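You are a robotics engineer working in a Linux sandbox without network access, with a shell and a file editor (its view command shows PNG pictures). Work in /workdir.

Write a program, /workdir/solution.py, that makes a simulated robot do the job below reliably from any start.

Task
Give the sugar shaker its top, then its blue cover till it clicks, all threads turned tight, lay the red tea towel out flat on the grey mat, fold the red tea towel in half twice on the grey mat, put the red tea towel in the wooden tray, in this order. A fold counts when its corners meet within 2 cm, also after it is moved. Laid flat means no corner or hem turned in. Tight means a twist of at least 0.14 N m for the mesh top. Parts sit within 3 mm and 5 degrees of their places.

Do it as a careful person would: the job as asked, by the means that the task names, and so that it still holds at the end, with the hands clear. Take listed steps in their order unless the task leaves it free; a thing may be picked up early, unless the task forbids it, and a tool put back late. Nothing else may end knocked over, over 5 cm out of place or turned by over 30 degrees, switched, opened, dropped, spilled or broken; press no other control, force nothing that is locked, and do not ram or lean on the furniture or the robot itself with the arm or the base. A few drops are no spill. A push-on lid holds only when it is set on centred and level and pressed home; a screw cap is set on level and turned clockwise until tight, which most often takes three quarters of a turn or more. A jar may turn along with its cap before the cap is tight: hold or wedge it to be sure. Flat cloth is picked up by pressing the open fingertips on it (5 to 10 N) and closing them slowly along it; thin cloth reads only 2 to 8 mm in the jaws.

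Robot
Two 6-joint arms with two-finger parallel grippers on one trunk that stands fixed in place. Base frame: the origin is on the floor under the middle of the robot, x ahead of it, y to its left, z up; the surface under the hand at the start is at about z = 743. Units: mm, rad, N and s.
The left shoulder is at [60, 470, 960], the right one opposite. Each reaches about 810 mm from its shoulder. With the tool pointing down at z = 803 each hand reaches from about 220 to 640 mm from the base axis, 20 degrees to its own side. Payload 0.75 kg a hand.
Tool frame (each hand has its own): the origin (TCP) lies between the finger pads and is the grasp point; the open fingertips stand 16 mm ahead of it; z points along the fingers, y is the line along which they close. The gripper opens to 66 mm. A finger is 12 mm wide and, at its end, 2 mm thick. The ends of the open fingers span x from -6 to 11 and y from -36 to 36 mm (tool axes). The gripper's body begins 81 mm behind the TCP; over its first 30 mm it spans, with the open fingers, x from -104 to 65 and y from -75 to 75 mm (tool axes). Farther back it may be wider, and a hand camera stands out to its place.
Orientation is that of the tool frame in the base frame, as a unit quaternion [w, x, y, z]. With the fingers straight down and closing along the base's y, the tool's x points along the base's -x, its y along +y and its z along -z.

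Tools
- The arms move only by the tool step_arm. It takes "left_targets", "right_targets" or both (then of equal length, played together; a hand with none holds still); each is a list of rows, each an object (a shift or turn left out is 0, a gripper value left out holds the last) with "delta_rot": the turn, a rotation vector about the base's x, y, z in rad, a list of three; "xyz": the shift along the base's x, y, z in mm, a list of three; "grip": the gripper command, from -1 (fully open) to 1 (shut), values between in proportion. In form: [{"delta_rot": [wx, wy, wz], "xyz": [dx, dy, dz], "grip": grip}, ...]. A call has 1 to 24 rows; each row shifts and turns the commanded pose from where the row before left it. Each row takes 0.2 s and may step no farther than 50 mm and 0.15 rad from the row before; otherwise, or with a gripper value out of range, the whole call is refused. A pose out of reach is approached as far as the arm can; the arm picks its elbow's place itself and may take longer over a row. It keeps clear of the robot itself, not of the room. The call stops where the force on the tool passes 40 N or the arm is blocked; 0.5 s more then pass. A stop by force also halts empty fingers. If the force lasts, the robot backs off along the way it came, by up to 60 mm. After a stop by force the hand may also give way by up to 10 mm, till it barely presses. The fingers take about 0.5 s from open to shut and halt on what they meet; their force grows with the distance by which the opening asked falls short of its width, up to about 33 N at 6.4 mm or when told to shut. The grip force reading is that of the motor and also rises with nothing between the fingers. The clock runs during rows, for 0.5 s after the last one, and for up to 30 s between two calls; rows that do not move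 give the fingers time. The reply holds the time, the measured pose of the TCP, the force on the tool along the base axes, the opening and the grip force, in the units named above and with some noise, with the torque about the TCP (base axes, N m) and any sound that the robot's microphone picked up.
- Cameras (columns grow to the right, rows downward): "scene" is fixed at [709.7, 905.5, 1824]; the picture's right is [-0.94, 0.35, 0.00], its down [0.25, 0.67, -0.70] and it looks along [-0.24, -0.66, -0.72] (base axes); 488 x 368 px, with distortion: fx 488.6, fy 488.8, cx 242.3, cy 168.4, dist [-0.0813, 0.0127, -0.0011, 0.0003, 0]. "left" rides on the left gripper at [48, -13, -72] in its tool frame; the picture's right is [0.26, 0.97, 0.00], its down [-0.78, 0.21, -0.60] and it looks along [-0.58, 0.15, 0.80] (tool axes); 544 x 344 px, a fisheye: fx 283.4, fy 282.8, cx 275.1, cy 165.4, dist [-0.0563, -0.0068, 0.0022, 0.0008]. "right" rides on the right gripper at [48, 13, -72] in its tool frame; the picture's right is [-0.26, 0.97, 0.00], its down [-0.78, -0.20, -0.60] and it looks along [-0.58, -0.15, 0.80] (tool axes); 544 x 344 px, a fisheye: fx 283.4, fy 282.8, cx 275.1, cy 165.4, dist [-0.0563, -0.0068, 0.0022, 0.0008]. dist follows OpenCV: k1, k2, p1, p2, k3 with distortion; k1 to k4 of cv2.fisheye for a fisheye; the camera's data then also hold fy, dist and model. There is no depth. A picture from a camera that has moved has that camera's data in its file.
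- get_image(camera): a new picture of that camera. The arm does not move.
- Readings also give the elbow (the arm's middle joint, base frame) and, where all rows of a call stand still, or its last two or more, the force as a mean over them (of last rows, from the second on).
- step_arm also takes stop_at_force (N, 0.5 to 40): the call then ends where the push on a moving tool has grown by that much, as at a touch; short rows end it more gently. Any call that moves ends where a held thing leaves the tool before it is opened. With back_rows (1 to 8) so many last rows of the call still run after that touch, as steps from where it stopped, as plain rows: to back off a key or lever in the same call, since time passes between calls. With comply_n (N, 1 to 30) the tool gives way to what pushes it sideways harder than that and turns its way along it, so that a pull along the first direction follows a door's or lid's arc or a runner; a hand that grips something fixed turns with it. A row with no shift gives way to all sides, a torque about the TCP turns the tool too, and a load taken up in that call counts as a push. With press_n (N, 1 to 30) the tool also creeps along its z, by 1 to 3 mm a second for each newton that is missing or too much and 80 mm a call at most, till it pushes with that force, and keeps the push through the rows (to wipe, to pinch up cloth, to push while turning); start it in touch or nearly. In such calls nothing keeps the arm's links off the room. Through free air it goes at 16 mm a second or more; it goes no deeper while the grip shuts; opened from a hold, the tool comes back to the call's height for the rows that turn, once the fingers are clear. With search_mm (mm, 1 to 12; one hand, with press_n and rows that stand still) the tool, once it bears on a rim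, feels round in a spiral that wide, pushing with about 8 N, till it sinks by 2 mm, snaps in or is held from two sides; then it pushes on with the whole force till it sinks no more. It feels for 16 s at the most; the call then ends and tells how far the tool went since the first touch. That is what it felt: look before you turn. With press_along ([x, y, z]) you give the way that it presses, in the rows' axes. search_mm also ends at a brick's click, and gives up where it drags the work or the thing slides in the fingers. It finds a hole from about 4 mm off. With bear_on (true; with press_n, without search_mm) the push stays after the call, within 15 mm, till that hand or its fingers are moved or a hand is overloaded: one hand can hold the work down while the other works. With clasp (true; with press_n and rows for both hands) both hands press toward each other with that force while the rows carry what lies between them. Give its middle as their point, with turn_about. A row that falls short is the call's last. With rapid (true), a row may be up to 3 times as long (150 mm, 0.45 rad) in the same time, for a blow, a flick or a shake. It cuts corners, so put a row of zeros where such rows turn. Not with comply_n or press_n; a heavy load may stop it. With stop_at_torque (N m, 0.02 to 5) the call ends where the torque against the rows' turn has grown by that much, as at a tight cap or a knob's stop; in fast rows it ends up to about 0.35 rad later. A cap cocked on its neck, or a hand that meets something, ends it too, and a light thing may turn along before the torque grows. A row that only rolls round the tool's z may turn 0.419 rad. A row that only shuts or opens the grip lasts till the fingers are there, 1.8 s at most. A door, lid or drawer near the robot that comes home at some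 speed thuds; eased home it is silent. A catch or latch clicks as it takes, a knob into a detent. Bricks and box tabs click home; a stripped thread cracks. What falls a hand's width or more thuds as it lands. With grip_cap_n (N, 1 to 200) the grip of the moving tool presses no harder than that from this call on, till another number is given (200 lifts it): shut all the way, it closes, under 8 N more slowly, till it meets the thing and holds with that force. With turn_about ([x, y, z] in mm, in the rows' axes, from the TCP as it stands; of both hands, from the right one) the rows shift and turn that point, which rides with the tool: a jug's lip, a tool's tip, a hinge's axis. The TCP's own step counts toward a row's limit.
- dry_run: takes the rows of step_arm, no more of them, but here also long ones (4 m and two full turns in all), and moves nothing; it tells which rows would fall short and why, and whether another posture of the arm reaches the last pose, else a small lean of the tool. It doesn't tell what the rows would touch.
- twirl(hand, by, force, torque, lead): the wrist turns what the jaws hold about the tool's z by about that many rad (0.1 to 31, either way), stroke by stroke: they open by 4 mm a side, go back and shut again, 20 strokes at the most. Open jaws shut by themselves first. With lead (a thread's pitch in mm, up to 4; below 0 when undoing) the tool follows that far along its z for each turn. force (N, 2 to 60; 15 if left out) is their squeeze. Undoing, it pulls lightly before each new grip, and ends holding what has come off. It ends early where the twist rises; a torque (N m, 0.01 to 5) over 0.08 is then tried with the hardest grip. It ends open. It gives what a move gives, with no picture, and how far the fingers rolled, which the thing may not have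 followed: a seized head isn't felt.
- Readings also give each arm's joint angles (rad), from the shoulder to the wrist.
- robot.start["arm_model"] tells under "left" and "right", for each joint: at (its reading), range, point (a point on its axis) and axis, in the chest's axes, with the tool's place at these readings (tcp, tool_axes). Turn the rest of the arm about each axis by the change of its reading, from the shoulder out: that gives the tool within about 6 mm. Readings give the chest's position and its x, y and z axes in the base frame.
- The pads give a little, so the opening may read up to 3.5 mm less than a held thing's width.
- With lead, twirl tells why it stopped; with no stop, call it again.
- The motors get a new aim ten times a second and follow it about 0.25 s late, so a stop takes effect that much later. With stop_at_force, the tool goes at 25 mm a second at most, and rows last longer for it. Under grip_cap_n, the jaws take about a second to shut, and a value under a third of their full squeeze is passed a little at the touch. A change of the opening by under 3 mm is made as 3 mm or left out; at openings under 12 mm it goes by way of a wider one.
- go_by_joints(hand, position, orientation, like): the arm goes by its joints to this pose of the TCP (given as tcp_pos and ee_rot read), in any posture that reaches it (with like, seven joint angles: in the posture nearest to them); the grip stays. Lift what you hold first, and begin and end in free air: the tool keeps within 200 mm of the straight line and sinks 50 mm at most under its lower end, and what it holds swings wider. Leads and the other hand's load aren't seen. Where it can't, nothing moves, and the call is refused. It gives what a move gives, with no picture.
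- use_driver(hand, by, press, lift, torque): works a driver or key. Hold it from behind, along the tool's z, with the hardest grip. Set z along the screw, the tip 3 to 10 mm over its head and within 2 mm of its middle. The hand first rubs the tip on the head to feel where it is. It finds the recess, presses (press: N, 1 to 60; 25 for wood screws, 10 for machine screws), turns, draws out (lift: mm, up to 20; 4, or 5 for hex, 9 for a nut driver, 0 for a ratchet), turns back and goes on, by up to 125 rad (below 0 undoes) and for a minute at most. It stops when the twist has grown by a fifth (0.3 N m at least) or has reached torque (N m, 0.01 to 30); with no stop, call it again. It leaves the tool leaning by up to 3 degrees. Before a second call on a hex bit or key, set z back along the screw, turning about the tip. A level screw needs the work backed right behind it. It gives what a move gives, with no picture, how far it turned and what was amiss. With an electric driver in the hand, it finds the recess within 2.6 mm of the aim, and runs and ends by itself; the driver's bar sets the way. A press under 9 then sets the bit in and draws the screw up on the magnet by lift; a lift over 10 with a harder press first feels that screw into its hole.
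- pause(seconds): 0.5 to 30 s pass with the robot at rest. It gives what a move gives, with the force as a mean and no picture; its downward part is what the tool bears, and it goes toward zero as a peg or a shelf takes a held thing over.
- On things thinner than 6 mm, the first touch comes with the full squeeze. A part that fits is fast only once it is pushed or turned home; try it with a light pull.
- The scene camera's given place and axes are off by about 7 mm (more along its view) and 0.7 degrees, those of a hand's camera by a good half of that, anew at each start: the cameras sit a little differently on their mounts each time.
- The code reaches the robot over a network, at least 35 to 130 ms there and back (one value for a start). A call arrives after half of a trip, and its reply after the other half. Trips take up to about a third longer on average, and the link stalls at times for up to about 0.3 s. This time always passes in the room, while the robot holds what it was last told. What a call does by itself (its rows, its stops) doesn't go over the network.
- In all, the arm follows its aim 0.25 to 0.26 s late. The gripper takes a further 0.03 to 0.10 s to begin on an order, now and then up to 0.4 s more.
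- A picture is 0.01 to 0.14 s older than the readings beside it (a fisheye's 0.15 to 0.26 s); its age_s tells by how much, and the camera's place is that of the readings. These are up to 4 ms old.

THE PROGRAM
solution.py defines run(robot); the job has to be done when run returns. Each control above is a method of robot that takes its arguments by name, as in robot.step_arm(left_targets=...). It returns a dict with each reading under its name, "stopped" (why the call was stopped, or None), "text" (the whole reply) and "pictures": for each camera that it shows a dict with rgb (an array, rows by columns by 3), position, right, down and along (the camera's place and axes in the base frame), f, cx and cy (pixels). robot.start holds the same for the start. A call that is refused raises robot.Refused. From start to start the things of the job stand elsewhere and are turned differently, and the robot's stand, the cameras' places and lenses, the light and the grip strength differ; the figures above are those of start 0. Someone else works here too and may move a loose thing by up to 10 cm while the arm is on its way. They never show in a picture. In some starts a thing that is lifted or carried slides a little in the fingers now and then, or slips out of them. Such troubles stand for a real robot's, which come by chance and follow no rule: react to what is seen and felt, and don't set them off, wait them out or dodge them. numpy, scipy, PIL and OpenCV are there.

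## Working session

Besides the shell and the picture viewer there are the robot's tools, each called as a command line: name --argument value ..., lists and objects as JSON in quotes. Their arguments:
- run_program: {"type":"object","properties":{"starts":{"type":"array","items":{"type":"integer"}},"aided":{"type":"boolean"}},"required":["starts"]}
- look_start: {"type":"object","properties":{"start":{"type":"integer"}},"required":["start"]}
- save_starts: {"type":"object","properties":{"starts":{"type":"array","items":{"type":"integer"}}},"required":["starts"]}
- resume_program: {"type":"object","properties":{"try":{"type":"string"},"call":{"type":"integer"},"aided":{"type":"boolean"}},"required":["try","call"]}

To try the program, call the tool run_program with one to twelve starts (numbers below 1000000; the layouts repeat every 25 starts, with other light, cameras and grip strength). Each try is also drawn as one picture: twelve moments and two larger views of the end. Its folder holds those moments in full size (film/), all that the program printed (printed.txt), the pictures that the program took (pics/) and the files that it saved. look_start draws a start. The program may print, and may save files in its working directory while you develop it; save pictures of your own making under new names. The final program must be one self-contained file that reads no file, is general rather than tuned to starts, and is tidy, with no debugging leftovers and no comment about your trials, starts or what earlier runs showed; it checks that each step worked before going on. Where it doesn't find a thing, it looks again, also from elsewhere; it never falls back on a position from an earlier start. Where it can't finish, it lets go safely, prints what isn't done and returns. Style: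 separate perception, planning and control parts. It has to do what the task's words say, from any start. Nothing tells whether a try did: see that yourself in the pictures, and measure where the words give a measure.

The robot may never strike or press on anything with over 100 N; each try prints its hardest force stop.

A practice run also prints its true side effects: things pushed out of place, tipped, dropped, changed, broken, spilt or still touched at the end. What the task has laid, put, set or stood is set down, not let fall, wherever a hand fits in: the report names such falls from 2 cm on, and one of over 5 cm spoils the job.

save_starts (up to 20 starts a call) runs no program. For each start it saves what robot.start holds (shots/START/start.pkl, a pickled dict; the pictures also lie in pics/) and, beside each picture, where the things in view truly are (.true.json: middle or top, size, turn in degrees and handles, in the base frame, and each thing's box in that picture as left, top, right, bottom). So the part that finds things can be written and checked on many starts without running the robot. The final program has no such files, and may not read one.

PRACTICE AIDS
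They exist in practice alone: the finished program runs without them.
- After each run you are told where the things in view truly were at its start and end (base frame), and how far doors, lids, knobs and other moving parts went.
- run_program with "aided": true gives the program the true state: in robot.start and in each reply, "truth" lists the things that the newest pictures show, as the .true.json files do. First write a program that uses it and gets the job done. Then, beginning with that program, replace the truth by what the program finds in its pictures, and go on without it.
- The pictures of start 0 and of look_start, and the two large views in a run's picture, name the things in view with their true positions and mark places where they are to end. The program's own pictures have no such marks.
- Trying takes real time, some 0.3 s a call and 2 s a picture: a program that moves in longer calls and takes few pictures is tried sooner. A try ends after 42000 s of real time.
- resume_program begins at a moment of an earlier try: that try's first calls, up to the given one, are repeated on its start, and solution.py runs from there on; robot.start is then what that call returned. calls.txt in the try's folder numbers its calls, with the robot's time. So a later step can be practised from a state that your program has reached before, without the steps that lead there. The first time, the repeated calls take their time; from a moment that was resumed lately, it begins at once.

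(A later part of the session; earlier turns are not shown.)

```bash
cd /workdir; cat src/70_spread.py
```

```text
# ======================================================================================
# Planning: spreading the towel
# ======================================================================================

HANG_POINT = np.array([390.0, 0.0, 1310.0])
CATCH_Z = 860.0
FIRST_DROP = 330.0
LONGEST_DROP = 475.0
CATCH_INSET = 20.0
CORNER_OPENING = 44.0
BEFORE_TABLE = -205.0
MAT_MARGIN = 12.0
DOG_EAR = 12.0

# A hold on a corner: the angle from the tool's azimuth to the corner's bisector, how far inside the long and the short
# hem it is, and whether the cloth is pinched up into a ridge.
Hold = collections.namedtuple("Hold", "angle inset ridged")
CAUGHT = Hold(0.0, np.array([13.0, 20.0]), False)


def side_by_side(x, y, z, span, lean):
    return {hand: facing(hand, [x, y + SIDE[hand] * span / 2, z], lean) for hand in HANDS}


def hanging(hand, inward, roll, place=HANG_POINT, lean=1.4):
    """A hand that holds the towel up, rolled so that a corner caught from below hangs out of it unbent."""
    return tip_pose(place, tool_pose(np.zeros(3), -SIDE[hand] * inward, lean, -SIDE[hand] * roll))


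def half_hanging(arm, roll, goal):
    """The pose half way between holding the towel from above and hanging it up, half way to the goal."""
    return hanging(arm.hand, 0.8, roll / 2, (arm.tip + goal) / 2, 0.9)


def catch_lowest_corner(rig, holder, roll, drop):
    """Takes the hanging towel's lowest corner edge-on with the free hand; gives its distance from the grip."""
    catcher, grip = other(holder), HANG_POINT.copy()

    def turns(share):
        return np.radians(10 + 85 * share), np.radians(80 + 40 * share)

    def towel_frame(share):
        return frame(grip, turn(-SIDE[holder] * turns(share)[0] * UP))

    def holder_pose(share):
        return hanging(holder, turns(share)[0], roll * (2 + share) / 3, grip)

    def catching(share, tip, setback):
        pose = facing(catcher, carry(towel_frame(share), tip) + CATCH_INSET * UP, 1.3, turns(share)[1])
        return shifted(pose, -setback * unit(at_height(pose[:3, 2], 0)))

    def watching(share, tip, swing, distance):
        pose = facing(catcher, np.zeros(3), 0.95, turns(share)[1] + swing)
        eye = carry(towel_frame(share), tip) + 50 * UP - distance * unit(at_height(pose[:3, 2], 0))
        return shifted(pose, eye - carry(pose, rig.calibration.seats[catcher][:3, 3]))

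    def sightings(tip, stations, distance):
        """Looks from stations (share of the turn, swing round the tip); gives the tip and the sheet's heading."""
        eyes, guesses, widths = [], [], []
        for share, swing in stations:
            for further in (0.0, 50.0):
                aim = at_height(np.clip(tip, -70, 70), np.clip(tip[2] - further, -LONGEST_DROP - 15, -200))
                carry_cloth(rig, {holder: holder_pose(share), catcher: watching(share, aim, swing, distance + further)},
                            [holder], rest=6)
                camera, to_towel = rig.look(catcher, hide_arms=False), inverse(towel_frame(share))
                found = lowest_tip(camera, at_height(carry(towel_frame(share), aim), grip[2]))
                if found is not None:
                    eyes.append(carry(to_towel, camera.position))
                    guesses.append(carry(to_towel, found[0]))
                    widths.append(found[1] / length(found[0] - camera.position))
                    tip = meeting_point(eyes, guesses)
                    break
        if len(eyes) < 2 or length(tip[:2]) > 200 or not 150 < -tip[2] < LONGEST_DROP + 50:
            raise Failure("the hanging towel's lowest corner was not seen")
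        return tip, sheet_heading([heading(tip - eye) for eye in eyes], np.array(widths) * length(tip - np.array(eyes)))

    rig.hold_still([catcher], [OPEN])
    tip, sheet = sightings(-drop * UP, [(share, 0.0) for share in (0.9, 0.5, 0.1)], 270.0)
    share = min(np.linspace(0, 1, 21), key=lambda share: abs(np.sin(SIDE[holder] * sum(turns(share)) - sheet)))
    grip[2] = np.clip(CATCH_Z - tip[2], grip[2] - 100, grip[2])
    while share > 0.5 and not rig.arms[catcher].reaches(watching(share, tip, 0.0, 230.0)):
        share -= 0.05
    swing = 0.38 if share < 0.42 and rig.arms[catcher].reaches(watching(share, tip, 0.38, 250.0)) else -0.38
    for _ in range(3):
        carry_cloth(rig, {holder: holder_pose(share), catcher: watching(share, tip, swing, 250.0)}, [holder], rest=4)
        tip = sightings(tip, [(share, swing), (share, 0.0)], 230.0)[0]
        rig.move({catcher: catching(share, tip, 110.0)})
        rig.settle({catcher: [catching(share, tip, 70.0), catching(share, tip, -18.0)]}, tolerance=4.0, speed=120.0)
        rig.hold_still([catcher], [SHUT])
        if holds_cloth(rig.arms[catcher]):
            rig.arms[catcher].hold = CAUGHT
            return length(tip)
        rig.hold_still([catcher], [OPEN])
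        rig.move({catcher: catching(share, tip, 110.0)})
    raise Failure("the hanging towel's lowest corner was missed")


def bring_level(rig, holder, roll, span):
    """Brings both hands, each with its corner, to the same height."""
    catcher, level = other(holder), side_by_side(HANG_POINT[0], 0.0, 1100.0, 0.75 * span, 0.3)
    carry_cloth(rig, through({holder: half_hanging(rig.arms[holder], roll, level[holder][:3, 3]),
                              catcher: blend(rig.arms[catcher].pose, level[catcher], 0.5)}, level), HANDS)


def hand_over(rig, holder, roll):
    """Leaves the towel to the other hand, which hangs it up."""
    taker, aside = other(holder), facing(holder, [HANG_POINT[0], SIDE[holder] * 300, 1080], 0.6)
    rig.hold_still([holder], [OPEN])
    carry_cloth(rig, {holder: aside}, [taker])
    carry_cloth(rig, {taker: [half_hanging(rig.arms[taker], roll, HANG_POINT), hanging(taker, 1.5, roll)]}, [taker])


def holding_corner(arm, tip, inward):
    """The pose in which a held corner points along a level direction into the towel."""
    return arm.leaned(tip, tool_pose(np.zeros(3), heading(inward) - arm.hold.angle))


def pinch_corners(rig, end, corners):
    """Pinches corners of the far (end 1) or near (-1) long hem along that hem, while the inner fingers stay put."""
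    poses, shifts = {}, {}
    for hand, corner in corners.items():
        hem, side = (level_direction(heading(corner.inward) + sign * end * SIDE[hand] * np.pi / 4) for sign in (1, -1))
        poses[hand] = pinch_pose(rig.arms[hand], corner.tip + (9 * side + (5 + CORNER_OPENING / 2) * hem)[:2], heading(hem))
        shifts[hand] = CORNER_OPENING / 2 * hem
    if not pinch(rig, poses, CORNER_OPENING, shifts=shifts):
        return False
    for hand, corner in corners.items():
        azimuth = heading(poses[hand][:3, 1]) - np.pi / 2
        rig.arms[hand].hold = Hold(heading(corner.inward) - azimuth, np.array([11.0, CORNER_OPENING + 5]), True)
    return True


def take_corner(rig, hand, corner, ends=(1, 1, 1)):
    """Pinches a corner after a close look at it; the ends say along which of its hems each try closes."""
    for end in ends:
        corner = ClothMap(look_down(rig, {hand: corner.tip + 30 * corner.inward}, 200.0)).corner(corner.tip, corner.inward)
        if pinch_corners(rig, end, {hand: corner}):
            return
    raise Failure("the fingers closed without the towel")


def lift_towel(rig, place):
    """Picks the towel up, a heap by its middle and else by a corner, and hangs it up; gives the hand and the drop."""
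    hand = nearest_hand(rig, place)
    arm, drop = rig.arms[hand], FIRST_DROP
    retire(rig, [other(hand)])
    cloth = ClothMap([look_down(rig, {hand: place}, 320.0, swing, ahead)[0] for swing, ahead in ((-0.4, 0.1), (0.4, 0.4))],
                     MAT_Z + 10)
    if cloth.share < 0.04:
        raise Failure("the towel is not where it was seen")
    if cloth.share > 0.48 or not pinch(rig, {hand: pinch_inside(cloth, arm, 44.0)}, 44.0):
        corner = min(cloth.corners().values(), key=lambda corner: corner.bluntness + abs(arm.distance(corner.tip) - 420) / 15)
        take_corner(rig, hand, corner, (1, -1, 1))
        drop = LONGEST_DROP
    carry_cloth(rig, {hand: [lifted(rig, [hand], 130.0)[hand],
                             facing(hand, at_height((arm.tip + HANG_POINT) / 2, 1150.0), 1.0, 1.2),
                             hanging(hand, 1.5, 0.0)]}, [hand])
    return hand, drop


def lay_diagonal(rig, span):
    """Draws the towel by its taut diagonal onto the mat, so that both free corners show; the hands keep hold."""
    x, y = rig.calibration.mat[0] - MAT_SIZE[0] / 2 + MAT_MARGIN, max(rig.calibration.mat[1], 0.0)

    def station(x, height):
        return {hand: holding_corner(arm, [x, y + SIDE[hand] * (span - 4) / 2, MAT_Z + height], [0, -SIDE[hand]])
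                for hand, arm in rig.arms.items()}

    carry_cloth(rig, through(station(450.0, 320.0), station(600.0, 275.0)), HANDS, rest=2)
    carry_cloth(rig, through(station(570.0, 235.0), station(x + 60, 40.0), station(x, 14.0)), HANDS, speed=140.0, rest=2)


def flaps(camera, grips):
    """Of a towel doubled between two grips: the free end of each hand's long hem, and how surely its flap is on top."""
    long, short = TOWEL_SIZE[::-1] ** 2 / length(TOWEL_SIZE)
    ends, scores = {}, dict.fromkeys(HANDS, 0.0)
    for hand in HANDS:
        along = unit(grips[other(hand)] - grips[hand])
        across = SIDE[hand] * np.array([-along[1], along[0]])
        held = grips[hand] - CATCH_INSET * along
        try:
            ends[hand] = ClothMap([camera]).corner(held + long * along + 0.92 * np.sqrt(long * short) * across,
                                                   -across - 0.2 * along, 90.0)
        except Failure:
            continue
        hem = ends[hand].tip - held
        scores[hand] = stripes_along(camera, held + 0.28 * hem, held + 0.68 * hem, -SIDE[hand] * unit([-hem[1], hem[0]]))
    return ends, scores


def take_upper_flap(rig, favoured):
    """Moves one hand from the laid diagonal to the free corner on top; gives the other hand and whether it worked."""
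    grips = {hand: arm.tip[:2] for hand, arm in rig.arms.items()}
    scores = flaps(rig.look("scene"), grips)[1]
    keeper = max(HANDS, key=lambda hand: scores[hand] + 0.1 * (hand == favoured))
    free = other(keeper)
    let_go(rig, [free], 44.0)
    ends, scores = flaps(look_down(rig, {free: (grips[free] + grips[keeper]) / 2 + [110.0, 0.0]}, 300.0)[0], grips)
    if keeper not in ends or scores[keeper] < scores[free]:
        return keeper, False
    take_corner(rig, free, ends[keeper])
    return keeper, True


def take_long_hem(rig, holder, drop):
    """Changes hands at the hanging towel's lowest corner till a diagonal is held, and from it gets a long hem."""
    roll, favoured = 0.0, None
    for count in range(7):
        span = catch_lowest_corner(rig, holder, roll, drop)
        bring_level(rig, holder, roll, span)
        holder = other(holder)
        if count and span > TOWEL_SIZE[1] + 30:
            lay_diagonal(rig, min(span, LONGEST_DROP) - CATCH_INSET)
            holder, taken = take_upper_flap(rig, favoured)
            if taken:
                return
            favoured = other(holder)
            carry_cloth(rig, lifted(rig, [holder], 200.0), [holder])
        roll, drop = 3.0, LONGEST_DROP
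        hand_over(rig, other(holder), roll)
    raise Failure("no long hem of the towel was caught")


def towel_place(rig):
    """The frame of the spread towel's middle: on the mat, as near to the robot's middle as its margin lets it."""
    slack, mat = (MAT_SIZE - TOWEL_SIZE) / 2 - MAT_MARGIN, mat_frame(rig.calibration.mat)
    return mat @ frame([-slack[0], np.clip(-mat[1, 3], -slack[1], slack[1]), 0.0])


def lay_by_hem(rig, end):
    """Hangs the towel up by the held hem and draws it out flat: by the far hem over the table's edge, or by the near one."""
    place, finish = towel_place(rig), end * TOWEL_SIZE[0] / 2

    def station(x, height):
        return {hand: holding_corner(arm, carry(place, [x - end * arm.hold.inset[0],
                                                        SIDE[hand] * (TOWEL_SIZE[1] / 2 - arm.hold.inset[1]), height]),
                                     [-end, -SIDE[hand]])
                for hand, arm in rig.arms.items()}

    carry_cloth(rig, through(lifted(rig, HANDS, 70.0), station(-20.0, 230.0), station(-20.0, 310.0)), HANDS)
    if end > 0:
        route = [(BEFORE_TABLE + 12, 300.0), (BEFORE_TABLE + 12, 70.0), (BEFORE_TABLE + 120, 50.0)]
    else:
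        route = [(min(220.0, 650.0 - place[0, 3]), 285.0), (125.0, 245.0), (40.0, 185.0)]
    carry_cloth(rig, through(*[station(*point) for point in route + [(finish - 30 * end, 35.0), (finish, 12.0)]]), HANDS,
                speed=140.0)
    rig.settle(station(finish, 4.0), tolerance=3.0, speed=60.0)
    slide_fingers(rig, {hand: arm.hold.ridged * SIDE[hand] * CORNER_OPENING / 2 * place[:3, 1] for hand, arm in rig.arms.items()},
                  4.0, CORNER_OPENING + 4, 2.0, 8)
    rig.move(lifted(rig, HANDS, 80.0), speed=120.0)


def find_towel(rig):
    """A rough map of the towel: by the scene camera, or else by the hands' cameras."""
    retire(rig, HANDS)
    for y in (None, 420.0, 200.0):
        cameras = ([rig.look("scene")] if y is None else
                   look_down(rig, {hand: np.array([470.0, SIDE[hand] * y]) for hand in HANDS}, 380.0))
        try:
            cloth = ClothMap(cameras, MAT_Z + 15)
        except Failure:
            continue
        if cloth.share > 0.07:
            return cloth
    raise Failure("the red towel was not found")


def survey(rig, place, *stations):
    """Maps the towel from above; each station gives a point of the place's frame for each hand that looks."""
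    rise(rig, list(stations[0]), 860.0)
    return ClothMap([camera for station in stations for camera in
                     look_down(rig, {hand: carry(place, [*point, 0.0]) for hand, point in station.items()}, 230.0)])


def bluntest(corners):
    return max(corner.bluntness for corner in corners.values())


def lies_flat(rig, cloth, corners):
    """Whether the towel fills its whole rectangle, and that on the mat."""
    place, misses = fit_rectangle(corners, TOWEL_SIZE)
    tips = carry(inverse(mat_frame(rig.calibration.mat)), [at_height(corner.tip, MAT_Z) for corner in corners.values()])
    return (max(misses.values()) < 9.5 and bluntest(corners) < DOG_EAR and cloth.dent(place, TOWEL_SIZE) < 11.5
            and np.all(np.abs(tips[:, :2]) < MAT_SIZE / 2 + 5))


def hem_flaws(corners):
    """For both long hems: how much is missing of their length and of their corners."""
    return {end: abs(size - TOWEL_SIZE[1]) + max(corners[end, hand].bluntness for hand in HANDS)
            for end, size in zip((1, -1), side_lengths(corners)[1])}


def smooth_towel(rig):
    """Lays the opened towel out by its better hem till it is flat; gives its corners, or None if that does not help."""
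    end, dog_ears = 1, 0
    for tries_left in range(6, -1, -1):
        cloth = survey(rig, towel_place(rig), *({hand: (x, SIDE[hand] * y) for hand in HANDS} for x, y in ((115, 185), (-125, 165))))
        corners = cloth.corners()
        if lies_flat(rig, cloth, corners):
            return corners
        flaws = hem_flaws(corners)
        end = end if flaws[end] + 8 < flaws[-end] else -end
        dog_ears += bluntest(corners) >= DOG_EAR
        if not tries_left or flaws[end] > 45 or dog_ears > 3:
            return None
        if pinch_corners(rig, end, {hand: corners[end, hand] for hand in HANDS}):
            lay_by_hem(rig, end)


def spread_towel(rig):
    """Lays the towel out flat on the mat; gives its corners."""
    for count in range(3):
        cloth = find_towel(rig)
        if count or cloth.share < 0.8 or length(cloth.centre - towel_place(rig)[:2, 3]) > 60:
            take_long_hem(rig, *lift_towel(rig, cloth.centre))
            lay_by_hem(rig, 1)
        corners = smooth_towel(rig)
        if corners is not None:
            return corners
    raise Failure("the towel did not come to lie flat")


def put_towel_down(rig):
    """Lays the towel on the mat if a hand holds it up, lets go and takes the hands away."""
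    idle, arm = sorted(rig.arms.values(), key=lambda arm: (holds_cloth(arm), arm.tip[2]))
    hand, place = arm.hand, towel_place(rig)
    rig.hold_still([idle.hand], [OPEN])
    retire(rig, [idle.hand])
    if holds_cloth(arm) and arm.tip[2] > MAT_Z + 30:
        rise(rig, [hand], 1100.0)
        rig.roll(hand, -arm.joints[5])
        route = [at_height(place[:3, 3] * [0.9, 0, 0], 1100.0), carry(place, [0.0, SIDE[hand] * 160, 15.0])]
        rig.move({hand: [arm.leaned(point, upright(arm, point)) for point in route]}, speed=170.0)
    rig.hold_still([hand], [OPEN])
    retire(rig, HANDS)
```

```bash
cd /workdir; cat src/74_fold.py src/90_run.py; cat dev/harness.py dev/hooks.py dev/x9.py dev/build.sh
```

```text
# ======================================================================================
# Planning: folding the towel and putting it away
# ======================================================================================

PACKET_SIZE = np.array([136.0, 203.0])
HEM_INSET = 13.0
CREASE_DEPTH = 22.0
SWING_LEAN = 0.5
THICK_GRIP = 2.8

# The second fold, as legs of angles round the crease's middle (degrees), heights, and reaches beyond its half length.
SWING = (((-90, 60, -3), (-88, 135, -3), (-60, 140, -3), (-25, 130, -3)),
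         ((10, 115, -3), (45, 105, -3), (65, 85, 4), (77, 48, 10)))
SWING_END = (90, 10, 18)

# The way of the packet's folded corner in the tray's frame, as legs of places and courses (degrees); the packet trails
# behind it and so turns along the tray.
SLED = (((-95, 150, 70, -100), (-112, -30, 70, -95)),
        ((-88, -108, 70, -82), (-20, -122, 62, -65), (35, -98, 48, -48), (62, -70, 25, -40)))
SLED_END = (75, -58, 8, -36)


def tilted(azimuth, tilt, lean=0.0):
    """A tool's axes that close across the azimuth, lean toward it and are tilted to its left."""
    return turn(tilt * level_direction(azimuth)) @ tool_pose(np.zeros(3), azimuth, lean)[:3, :3]


def gripping(arm, tip, azimuth, tilt=0.0, least_lean=0.0):
    """The tilted pose with the fingertips at a point that leans no more than the reach asks."""
    for lean in np.arange(least_lean, 1.2, 0.05):
        pose = tip_pose(tip, tilted(azimuth, tilt, lean))
        if arm.reaches(pose) and arm.reaches(shifted(pose, 20 * UP)):
            return pose
    raise Failure("the towel lies out of reach")


def release_crease(rig, hand, outward):
    arm = rig.arms[hand]
    rig.hold_still([hand], [grip_for(arm.opening + 12)])
    rig.move({hand: arm.leaned(arm.tip + 70 * UP + 25 * outward, arm.pose)}, speed=80.0)


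def fold_lengthwise(rig, corners):
    """Lifts the flat towel by the middles of its short hems and lays it down doubled; the hands keep hold."""
    place, poses = towel_place(rig), {}
    leans = {"left": 0.0, "right": SWING_LEAN}
    for hand, arm in rig.arms.items():
        far, near = corners[1, hand].tip, corners[-1, hand].tip
        azimuth = heading(far - near) - np.pi / 2
        middle = at_height((far + near) / 2, MAT_Z + 2) + SIDE[hand] * HEM_INSET * level_direction(azimuth)
        poses[hand] = gripping(arm, middle, azimuth, 0.0, leans[hand])
    rig.move({"right": [shifted(tool_pose(poses["right"][:3, 3], azimuth), 120 * UP) for azimuth in (0.0, -np.pi / 2)]})
    if not pinch(rig, poses, 46.0):
        raise Failure("the fingers closed without the towel")
    span = length(rig.arms["left"].tip - rig.arms["right"].tip)
    shift = min(rig.calibration.mat[1] - 25, -110.0) - place[1, 3]

    def station(x, height, tilt=0.0):
        floors = {"left": 0.0, "right": 50.0 * (place[1, 3] + shift < rig.calibration.mat[1] - 60)}
        return {hand: gripping(arm, carry(place, [x, shift + SIDE[hand] * span / 2, max(height, floors[hand])]),
                               heading(-place[:3, 1]), tilt * (hand == "left"), leans[hand]) for hand, arm in rig.arms.items()}

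    carry_cloth(rig, through(lifted(rig, HANDS, 58.0), station(25.0, 160.0), station(95.0, 150.0)), HANDS, speed=120.0, rest=3)
    carry_cloth(rig, through(station(50.0, 118.0), station(5.0, 85.0), station(-35.0, 50.0, 0.2), station(-80.0, 18.0, 0.4)),
                HANDS, speed=100.0)
    rig.settle(station(-100.0, 8.0, 0.4), speed=80.0, tolerance=3.0)


def pin_end(rig, pivot, radius):
    """Holds the strip's left end down by its hem, near its free corners."""
    arm, (across, along) = rig.arms["left"], pivot[:3, :2].T
    expected = carry(pivot, [PACKET_SIZE[0] + 10, radius + HEM_INSET, 0.0])
    corner = ClothMap(look_down(rig, {arm.hand: expected - 30 * across}, 190.0)).corner(expected, -across - along)
    if length(corner.tip - expected[:2]) > 20:
        raise Failure("the first fold did not come out square")
    pose = gripping(arm, at_height(corner.tip, MAT_Z + 6) - 28 * across - 12 * along, heading(-along) - 0.4, 0.0, 0.7)
    rig.move({arm.hand: shifted(pose, 50 * UP)}, grip=SHUT)
    rig.settle({arm.hand: shifted(pose, 12 * UP)}, tolerance=2.0, speed=100.0)
    rig.move({arm.hand: pose}, speed=50.0)
    rig.hold_still([arm.hand], [None] * 3, press_n=4.0, press_along=DOWN, bear_on=True)


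def fold_across(rig):
    """Swings the right end of the crease round the crease's middle onto its left end; gives the packet's frame."""
    arm = rig.arms["right"]
    start, goal = (at_height(rig.arms[hand].tip, MAT_Z) for hand in ("right", "left"))
    pivot = frame((start + goal) / 2, turn((heading(goal - start) - np.pi / 2) * UP))
    pivot = shifted(pivot, -CREASE_DEPTH * pivot[:3, 0])
    radius = length(goal - start) / 2
    release_crease(rig, "left", -pivot[:3, 0])
    pin_end(rig, pivot, radius)

    def station(angle, height, beyond):
        azimuth = heading(pivot[:3, 0]) + np.radians(angle)
        side = np.clip(-(angle + 40) / 45, -1, 1)
        tip = (pivot[:3, 3] + np.sqrt((radius + beyond) ** 2 - height ** 2) * level_direction(azimuth)
               + side * CREASE_DEPTH * level_direction(azimuth + np.pi / 2) + height * UP)
        return {arm.hand: gripping(arm, tip, azimuth, -0.4 * np.clip(angle / 60, 0, 1), SWING_LEAN)}

    for leg in SWING:
        carry_cloth(rig, through(*[station(*point) for point in leg]), [arm.hand], speed=110.0)
    pin = rig.arms["left"].pose
    rig.move({"left": [shifted(pin, 15 * UP + 15 * LEFT), shifted(pin, 50 * UP + 70 * LEFT)]}, speed=100.0)
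    rig.settle(station(*SWING_END), tolerance=2.0, speed=50.0)
    release_crease(rig, arm.hand, -pivot[:3, 0])
    retire(rig, ["left"])
    return pivot @ frame([*PACKET_SIZE / 2, 0.0])


def packet_corners(rig, place):
    """The corners of the twice folded towel, which has to lie square in the given frame."""
    corners = survey(rig, place, {"right": (0, -60)}, {"right": (0, 60)}).corners()
    sides = np.array(sorted(side_lengths(corners), key=np.mean))
    if np.abs(sides - PACKET_SIZE[:, None]).max() > 30:
        raise Failure("the folded towel does not lie square")
    return corners


def find_tray(rig, hint=None):
    """The tray's frame, from close by."""
    hand = "right"
    tray = spot_tray([rig.look("scene")], 5.0) if hint is None else hint
    targets = [] if tray is None else [tray[:3, 3]]
    for target in targets + [np.array([x, -450.0, TABLE_Z]) for x in (420.0, 600.0)]:
        for _ in range(3):
            tray = spot_tray([look_down(rig, {hand: target}, 330.0, swing, ahead)[0]
                              for swing, ahead in ((-0.4, 0.1), (0.4, 0.4))], 3.0)
            if tray is None:
                break
            if length((tray[:3, 3] - target)[:2]) < 45:
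                return tray
            target = tray[:3, 3]
    raise Failure("the wooden tray was not found")


def shovel_corner(rig, arm, tip, inward):
    """Pushes one finger under a folded corner and clamps all its layers on that finger."""
    hand, shares = arm.hand, np.linspace(0, 1, 11)
    openings, poses = 44.0 - 40.0 * shares, []
    for share, opening in zip(shares, openings):
        pose = gripping(arm, at_height(tip, MAT_Z + 1) + (37 * share - 5) * inward, heading(inward) - np.pi / 2, 0.2 + 0.3 * share ** 2)
        poses.append(shifted(pose, opening / 2 * pose[:3, 1]))
    rig.move({hand: shifted(poses[0], 50 * UP)}, grip=grip_for(openings[0]))
    rig.settle({hand: shifted(poses[0], 14 * UP)}, tolerance=2.0, speed=120.0)
    rig.move({hand: poses[0]}, speed=60.0)
    rig.hold_still([hand], [None] * 3, press_n=6.0, press_along=DOWN)
    rows = [{"xyz": (after - before)[:3, 3].tolist(), "delta_rot": turn_vector(after[:3, :3] @ before[:3, :3].T).tolist(),
             "grip": grip_for(opening)} for before, after, opening in zip(poses, poses[1:], openings[1:])]
    rig.send({hand: rows + [{"xyz": [0.0, 0.0, 0.0], "grip": SHUT}] * 2}, press_n=6.0, press_along=DOWN)
    rig.hold_still([hand], [None, None])


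def put_in_tray(rig, corners):
    """Takes the packet by its folded corner and draws it over the tray's rim; gives the tray's frame."""
    arm, tray = rig.arms["right"], find_tray(rig)
    tip = corners[-1, "right"].tip
    shovel_corner(rig, arm, tip, level_direction(heading(corners[1, "left"].tip - tip)))
    if arm.opening < THICK_GRIP:
        raise Failure("the fingers did not get the whole corner of the folded towel")

    def station(x, y, height, course):
        return {arm.hand: arm.leaned(carry(tray, [x, y, height]), tilted(heading(tray[:3, 0]) + np.radians(course + 90), 0.5))}

    carry_cloth(rig, {arm.hand: shifted(arm.pose, 40 * UP - 20 * LEFT)}, [arm.hand], speed=110.0)
    for leg in SLED:
        carry_cloth(rig, through(*[station(*point) for point in leg]), [arm.hand], speed=110.0)
    rig.settle(station(*SLED_END), tolerance=3.0, speed=50.0)
    outward = tray[:3, :3] @ level_direction(np.radians(SLED_END[3]))
    rig.move({arm.hand: shifted(arm.pose, 8 * UP + 4 * outward)}, speed=15.0, grip=grip_for(36.0), rest=1)
    rig.move({arm.hand: [arm.leaned(arm.tip + shift, arm.pose) for shift in (8 * UP + 12 * outward, 80 * UP + 25 * outward)]},
             speed=80.0)
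    return tray


def check_tray(rig, tray):
    """Looks whether the packet lies square and within the tray's rim."""
    tray = find_tray(rig, tray)
    corners = packet_corners(rig, tray @ frame(np.zeros(3), turn(np.pi / 2 * UP)))
    tips = carry(inverse(tray), [at_height(corner.tip, TRAY_FLOOR_Z) for corner in corners.values()])
    if np.any(np.abs(tips[:, :2]) > TRAY_SIZE / 2 + 5):
        raise Failure("the folded towel does not lie within the tray")


def fold_and_store(rig):
    fold_lengthwise(rig, spread_towel(rig))
    corners = packet_corners(rig, fold_across(rig))
    check_tray(rig, put_in_tray(rig, corners))


# ======================================================================================
# The job
# ======================================================================================

def run(robot):
    rig = Rig(robot)
    steps = [("get ready", lambda: persist(rig, lambda count: calibrate(rig), 2)),
             ("give the sugar shaker its top and its cover", lambda: assemble_shaker(rig)),
             ("lay out and fold the red tea towel and put it in the tray",
              lambda: persist(rig, lambda count: fold_and_store(rig), 8, put_towel_down))]
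    try:
        while steps:
            steps[0][1]()
            del steps[0]
        retire(rig, HANDS)
    except Failure as failure:
        print("Stopped:", failure)
    for name, _ in steps:
        print("Not done:", name)

# ---------------------------------------------------------------- development harness
import pickle, time, traceback, os, sys
np.set_printoptions(precision=1, suppress=True, linewidth=200)
LOOKS = []
LOGF = open('log.txt', 'w')
STATE = {'truth': None, 'calls': 0, 't': 0.0}
def print(*a): note('>> PRINT', *a)
def note(*a):
    LOGF.write(' '.join(map(str, (f"[{STATE['calls']} {STATE['t']:.0f}s]", *a))) + '\n'); LOGF.flush()
def thing(name):
    return [t for t in STATE['truth'] if t['name'] == name][0]
def brief():
    out = []
    for t in STATE['truth'] or []:
        if t['name'] == 'red tea towel':
            out.append(f"towel own {np.array(t['own_corners']).astype(int).tolist()} top {t['top_z']} open {t['lies_open']}")
        elif t['name'] in ('shaker can', 'mesh top', 'blue cover'):
            out.append(f"{t['name'].split()[1]} {np.array(t['centre']).astype(int).tolist()} y{t['yaw']:.0f} t{t['tilt']}")
    return ' | '.join(out)
class Spy:
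    def __init__(self, robot):
        self._r = robot; self.start = robot.start; self.Refused = robot.Refused
        STATE['truth'] = robot.start.get('truth')
    def __getattr__(self, name):
        f = getattr(self._r, name)
        def call(**kw):
            t0 = time.time()
            r = f(**kw)
            STATE['calls'] += 1; STATE['t'] = r.get('time_s', STATE['t'])
            if r.get('truth'):
                old = {t['name']: t for t in STATE['truth'] or []}; old.update({t['name']: t for t in r['truth']}); STATE['truth'] = list(old.values())
            if name != 'get_image':
                extra = [l for l in r['text'].split('\n') if not l.startswith(('time_s', 'left_', 'right_', 'chest', 'left joints', 'right joints'))]
                opts = {k: v for k, v in kw.items() if not k.endswith('targets')}
                hands = [h for h in HANDS if h + '_targets' in kw or kw.get('hand') == h or name == 'pause']
                note('   .', name, opts or '', [len(kw[k]) for k in kw if k.endswith('targets')], f'{time.time()-t0:.1f}s', *[f"{h[0]} p{r[h+'_tcp_pos']} F{r[h+'_wrist_force']} M{r[h+'_moment']} w{r[h+'_grip_width']} g{r[h+'_grasp_force']}" for h in hands if h+'_tcp_pos' in r], *extra, r['stopped'] and 'STOP:' + r['stopped'] or '')
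            return r
        return call
def caller():
    f = sys._getframe(2)
    while f.f_code.co_name.startswith('<') or f.f_code.co_name in ('look_down', 'g'): f = f.f_back
    return f.f_code.co_name
_look = Rig.look
def _logged_look(self, name, **kw):
    c = _look(self, name, **kw)
    d = copy.copy(c).__dict__.copy(); d['rgb'] = c.rgb.astype(np.uint8); d['clear'] = c.clear > 0.5
    LOOKS.append(dict(name=name, cam=d, truth=STATE['truth'], call=STATE['calls'], tag=STATE.get('tag') or caller(), mat=self.calibration.mat.copy(),
                      poses={h: a.pose for h, a in self.arms.items()}, opening={h: a.opening for h, a in self.arms.items()}))
    note('look', len(LOOKS) - 1, name, LOOKS[-1]['tag'], brief())
    return c
Rig.look = _logged_look
def snap(rig, tag, *names):
    STATE['tag'] = tag
    out = [rig.look(n) for n in names]
    STATE['tag'] = ''
    return out
def save_cal(rig):
    c = rig.calibration
    pickle.dump(dict(start={k: v for k, v in rig.robot.start.items() if k != 'pictures'} | {'pictures': {k: dict(v) for k, v in rig.robot.start['pictures'].items()}},
                     offsets=c.offsets, mounts=c.mounts, mat=c.mat), open('cal.pkl', 'wb'))
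    note('cal', c.mat, c.offsets['left'] * 1000, c.offsets['right'] * 1000, c.mounts['left'][:3], c.mounts['right'][:3])
def resumed(robot, folder):
    d = pickle.load(open(f'/workdir/runs/{folder}/cal.pkl', 'rb'))
    robot.start = d['start']; rig = Rig(robot); c = rig.calibration
    c.offsets, c.mounts, c.mat = d['offsets'], d['mounts'], d['mat']
    rig.pause()
    for a in rig.arms.values():
        _, axes, points = a.chain.links(a.joints)
        a.lead = np.clip(-np.array([0.008, 0.0125, 0.009, 0, 0.02, 0]) * np.r_[np.cross(axes[:3], points[4] - points[:3]) @ a.force / 1000, axes[3:] @ a.moment], -0.025, 0.025)
    save_cal(rig)
    return rig
def run(robot):
    try:
        experiment(Spy(robot))
    except BaseException as e:
        note(traceback.format_exc()); sys.stdout.write('EXC ' + repr(e)[:200] + '\n')
    finally:
        pickle.dump(LOOKS, open('looks.pkl', 'wb'))
def variant():
    import re
    return int(re.search(r'start(\d+)', os.getcwd()).group(1))
RIG = []
def to_cal(points):
    m = thing('grey mat'); true = frame(m['top'], turn(np.radians(m['yaw'] + 90) * UP))
    return carry(mat_frame(RIG[-1].calibration.mat) @ inverse(true), points)
_init = Rig.__init__
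def _kept(self, robot): _init(self, robot); RIG.append(self)
Rig.__init__ = _kept
def corners():
    return to_cal(np.array(thing('red tea towel')['own_corners'], float))
def cs(): return corners().astype(int).tolist()
def hook(name, after=None):
    f = globals()[name]
    def g(*a, **k):
        try:
            r = f(*a, **k)
        except Failure as e:
            note('>> <', name, 'FAILED', e); raise
        note('>> <', name, after(r, *a) if after else '')
        return r
    globals()[name] = g
def grips(rig, look=True):
    if look and STATE['truth']: snap(rig, 'truth', 'scene')
    out = []
    for h, a in rig.arms.items():
        if a.opening < 30:
            d = length(corners() - a.tip) if STATE['truth'] else np.zeros(1)
            out.append(f"{h[0]}:w{a.opening} tip{a.tip.astype(int)} c{d.argmin()}@{d.min():.0f}")
    return ' '.join(out)
def run_number():
    import re
    return int(re.search(r'/(\d+)_[^/]*$', os.getcwd()).group(1))
def tell(rig, tag, *cams):
    snap(rig, tag, *(cams or ('scene',)))
    t = thing('red tea towel')
    note('>>', tag, cs(), 'top', t['top_z'], 'open', t['lies_open'], grips(rig, False))
def named_corners():
    c = corners(); m = c.mean(0)
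    return {(f, h): int(np.argmax((c - m)[:, 0] * (1 if f == 'far' else -1) + (c - m)[:, 1] * SIDE[h])) for f in ('far', 'near') for h in HANDS}
V = open('/workdir/dev/variant').read().split()
def spread4():
    c = corners(); return max(length(a - b) for a in c for b in c).round(1)
def pairs():
    c = corners(); return (c[0] - c[1]).round().tolist(), (c[3] - c[2]).round().tolist()
def sides():
    c = corners(); return length(c - np.roll(c, -1, 0)).round().astype(int).tolist()
def finger_pose(point, axes, opening):
    s = -np.sign(axes[2, 1]) or 1.0
    return frame(np.asarray(point, float) - axes[:3, :3] @ (TIP + [0, s * opening / 2, 0]), axes[:3, :3])
hook("pinch", lambda r, rig, poses, *a: f"{r} aim {[carry(p, TIP).astype(int) for p in poses.values()]} lean {[round(float(np.arccos(-p[2,2])),2) for p in poses.values()]} {grips(rig)}")
hook('catch_lowest_corner', lambda r, rig, *a: f"span {r:.0f} {grips(rig)}")
def ctext(c): return [(k.tip.round().astype(int).tolist(), round(float(k.bluntness))) for k in c.values()]
def truth_line():
    if not STATE['truth']: return ''
    t = thing('red tea towel'); return f"TRUE {cs()} {sides()} top {t['top_z']} open {t['lies_open']} spread {spread4()}"
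_corners = ClothMap.corners
def _logged_corners(self):
    c = _corners(self)
    place, misses = fit_rectangle(c, TOWEL_SIZE)
    extra = f"miss {max(misses.values()):.0f} dent {self.dent(place, TOWEL_SIZE):.0f}" if self.share > 0.7 else ''
    note('>> SURVEY', extra, [round(float(k.bluntness)) for k in c.values()], [x.round().tolist() for x in side_lengths(c)], truth_line()); return c
ClothMap.corners = _logged_corners
hook('flaps', lambda r, cam, *a: f"{ {h: round(float(v), 2) for h, v in r[1].items()} }")
hook('smooth_towel', lambda r, *a: 'FLAT' if r else 'gave up')
hook('fold_lengthwise', lambda r, rig, *a: (STATE['truth'] and snap(rig, 'strip', 'scene'), 'STRIP ' + truth_line())[1])
hook('pin_end', lambda r, rig, *a: (STATE['truth'] and snap(rig, 'pin', 'left'), str(rig.arms['left'].tip.round()) + truth_line())[1])
hook('shovel_corner', lambda r, rig, *a: (STATE['truth'] and snap(rig, 'shovel', 'right'), f"w{rig.arms['right'].opening} " + truth_line())[1])
hook('find_tray', lambda r, rig, *a: f"{r[:2, 3]} {np.degrees(heading(r[:3, 0])):.0f}" + (f" true {to_cal(np.array(thing('wooden tray')['centre'], float))[:2]} {thing('wooden tray')['yaw'] + 90:.0f}" if STATE['truth'] else ''))
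hook('check_tray', lambda *a: 'DONE')
hook('put_towel_down')
_note = Rig.note
def _limited(self, reply):
    if STATE['t'] > LIMIT: raise KeyboardInterrupt('time')
    return _note(self, reply)
Rig.note = _limited
LIMIT = 520
def experiment(robot):
    rig = Rig(robot); calibrate(rig); save_cal(rig)
    persist(rig, lambda count: fold_and_store(rig), 8, put_towel_down)
    retire(rig, HANDS)
#!/bin/bash
cd /workdir
if [ -z "$1" ]; then cat src/*.py > solution.py; else cat src/[0-8]*.py dev/harness.py $(for n in "$@"; do echo dev/$n.py; done) > solution.py; fi
python3 dev/names.py && date
```

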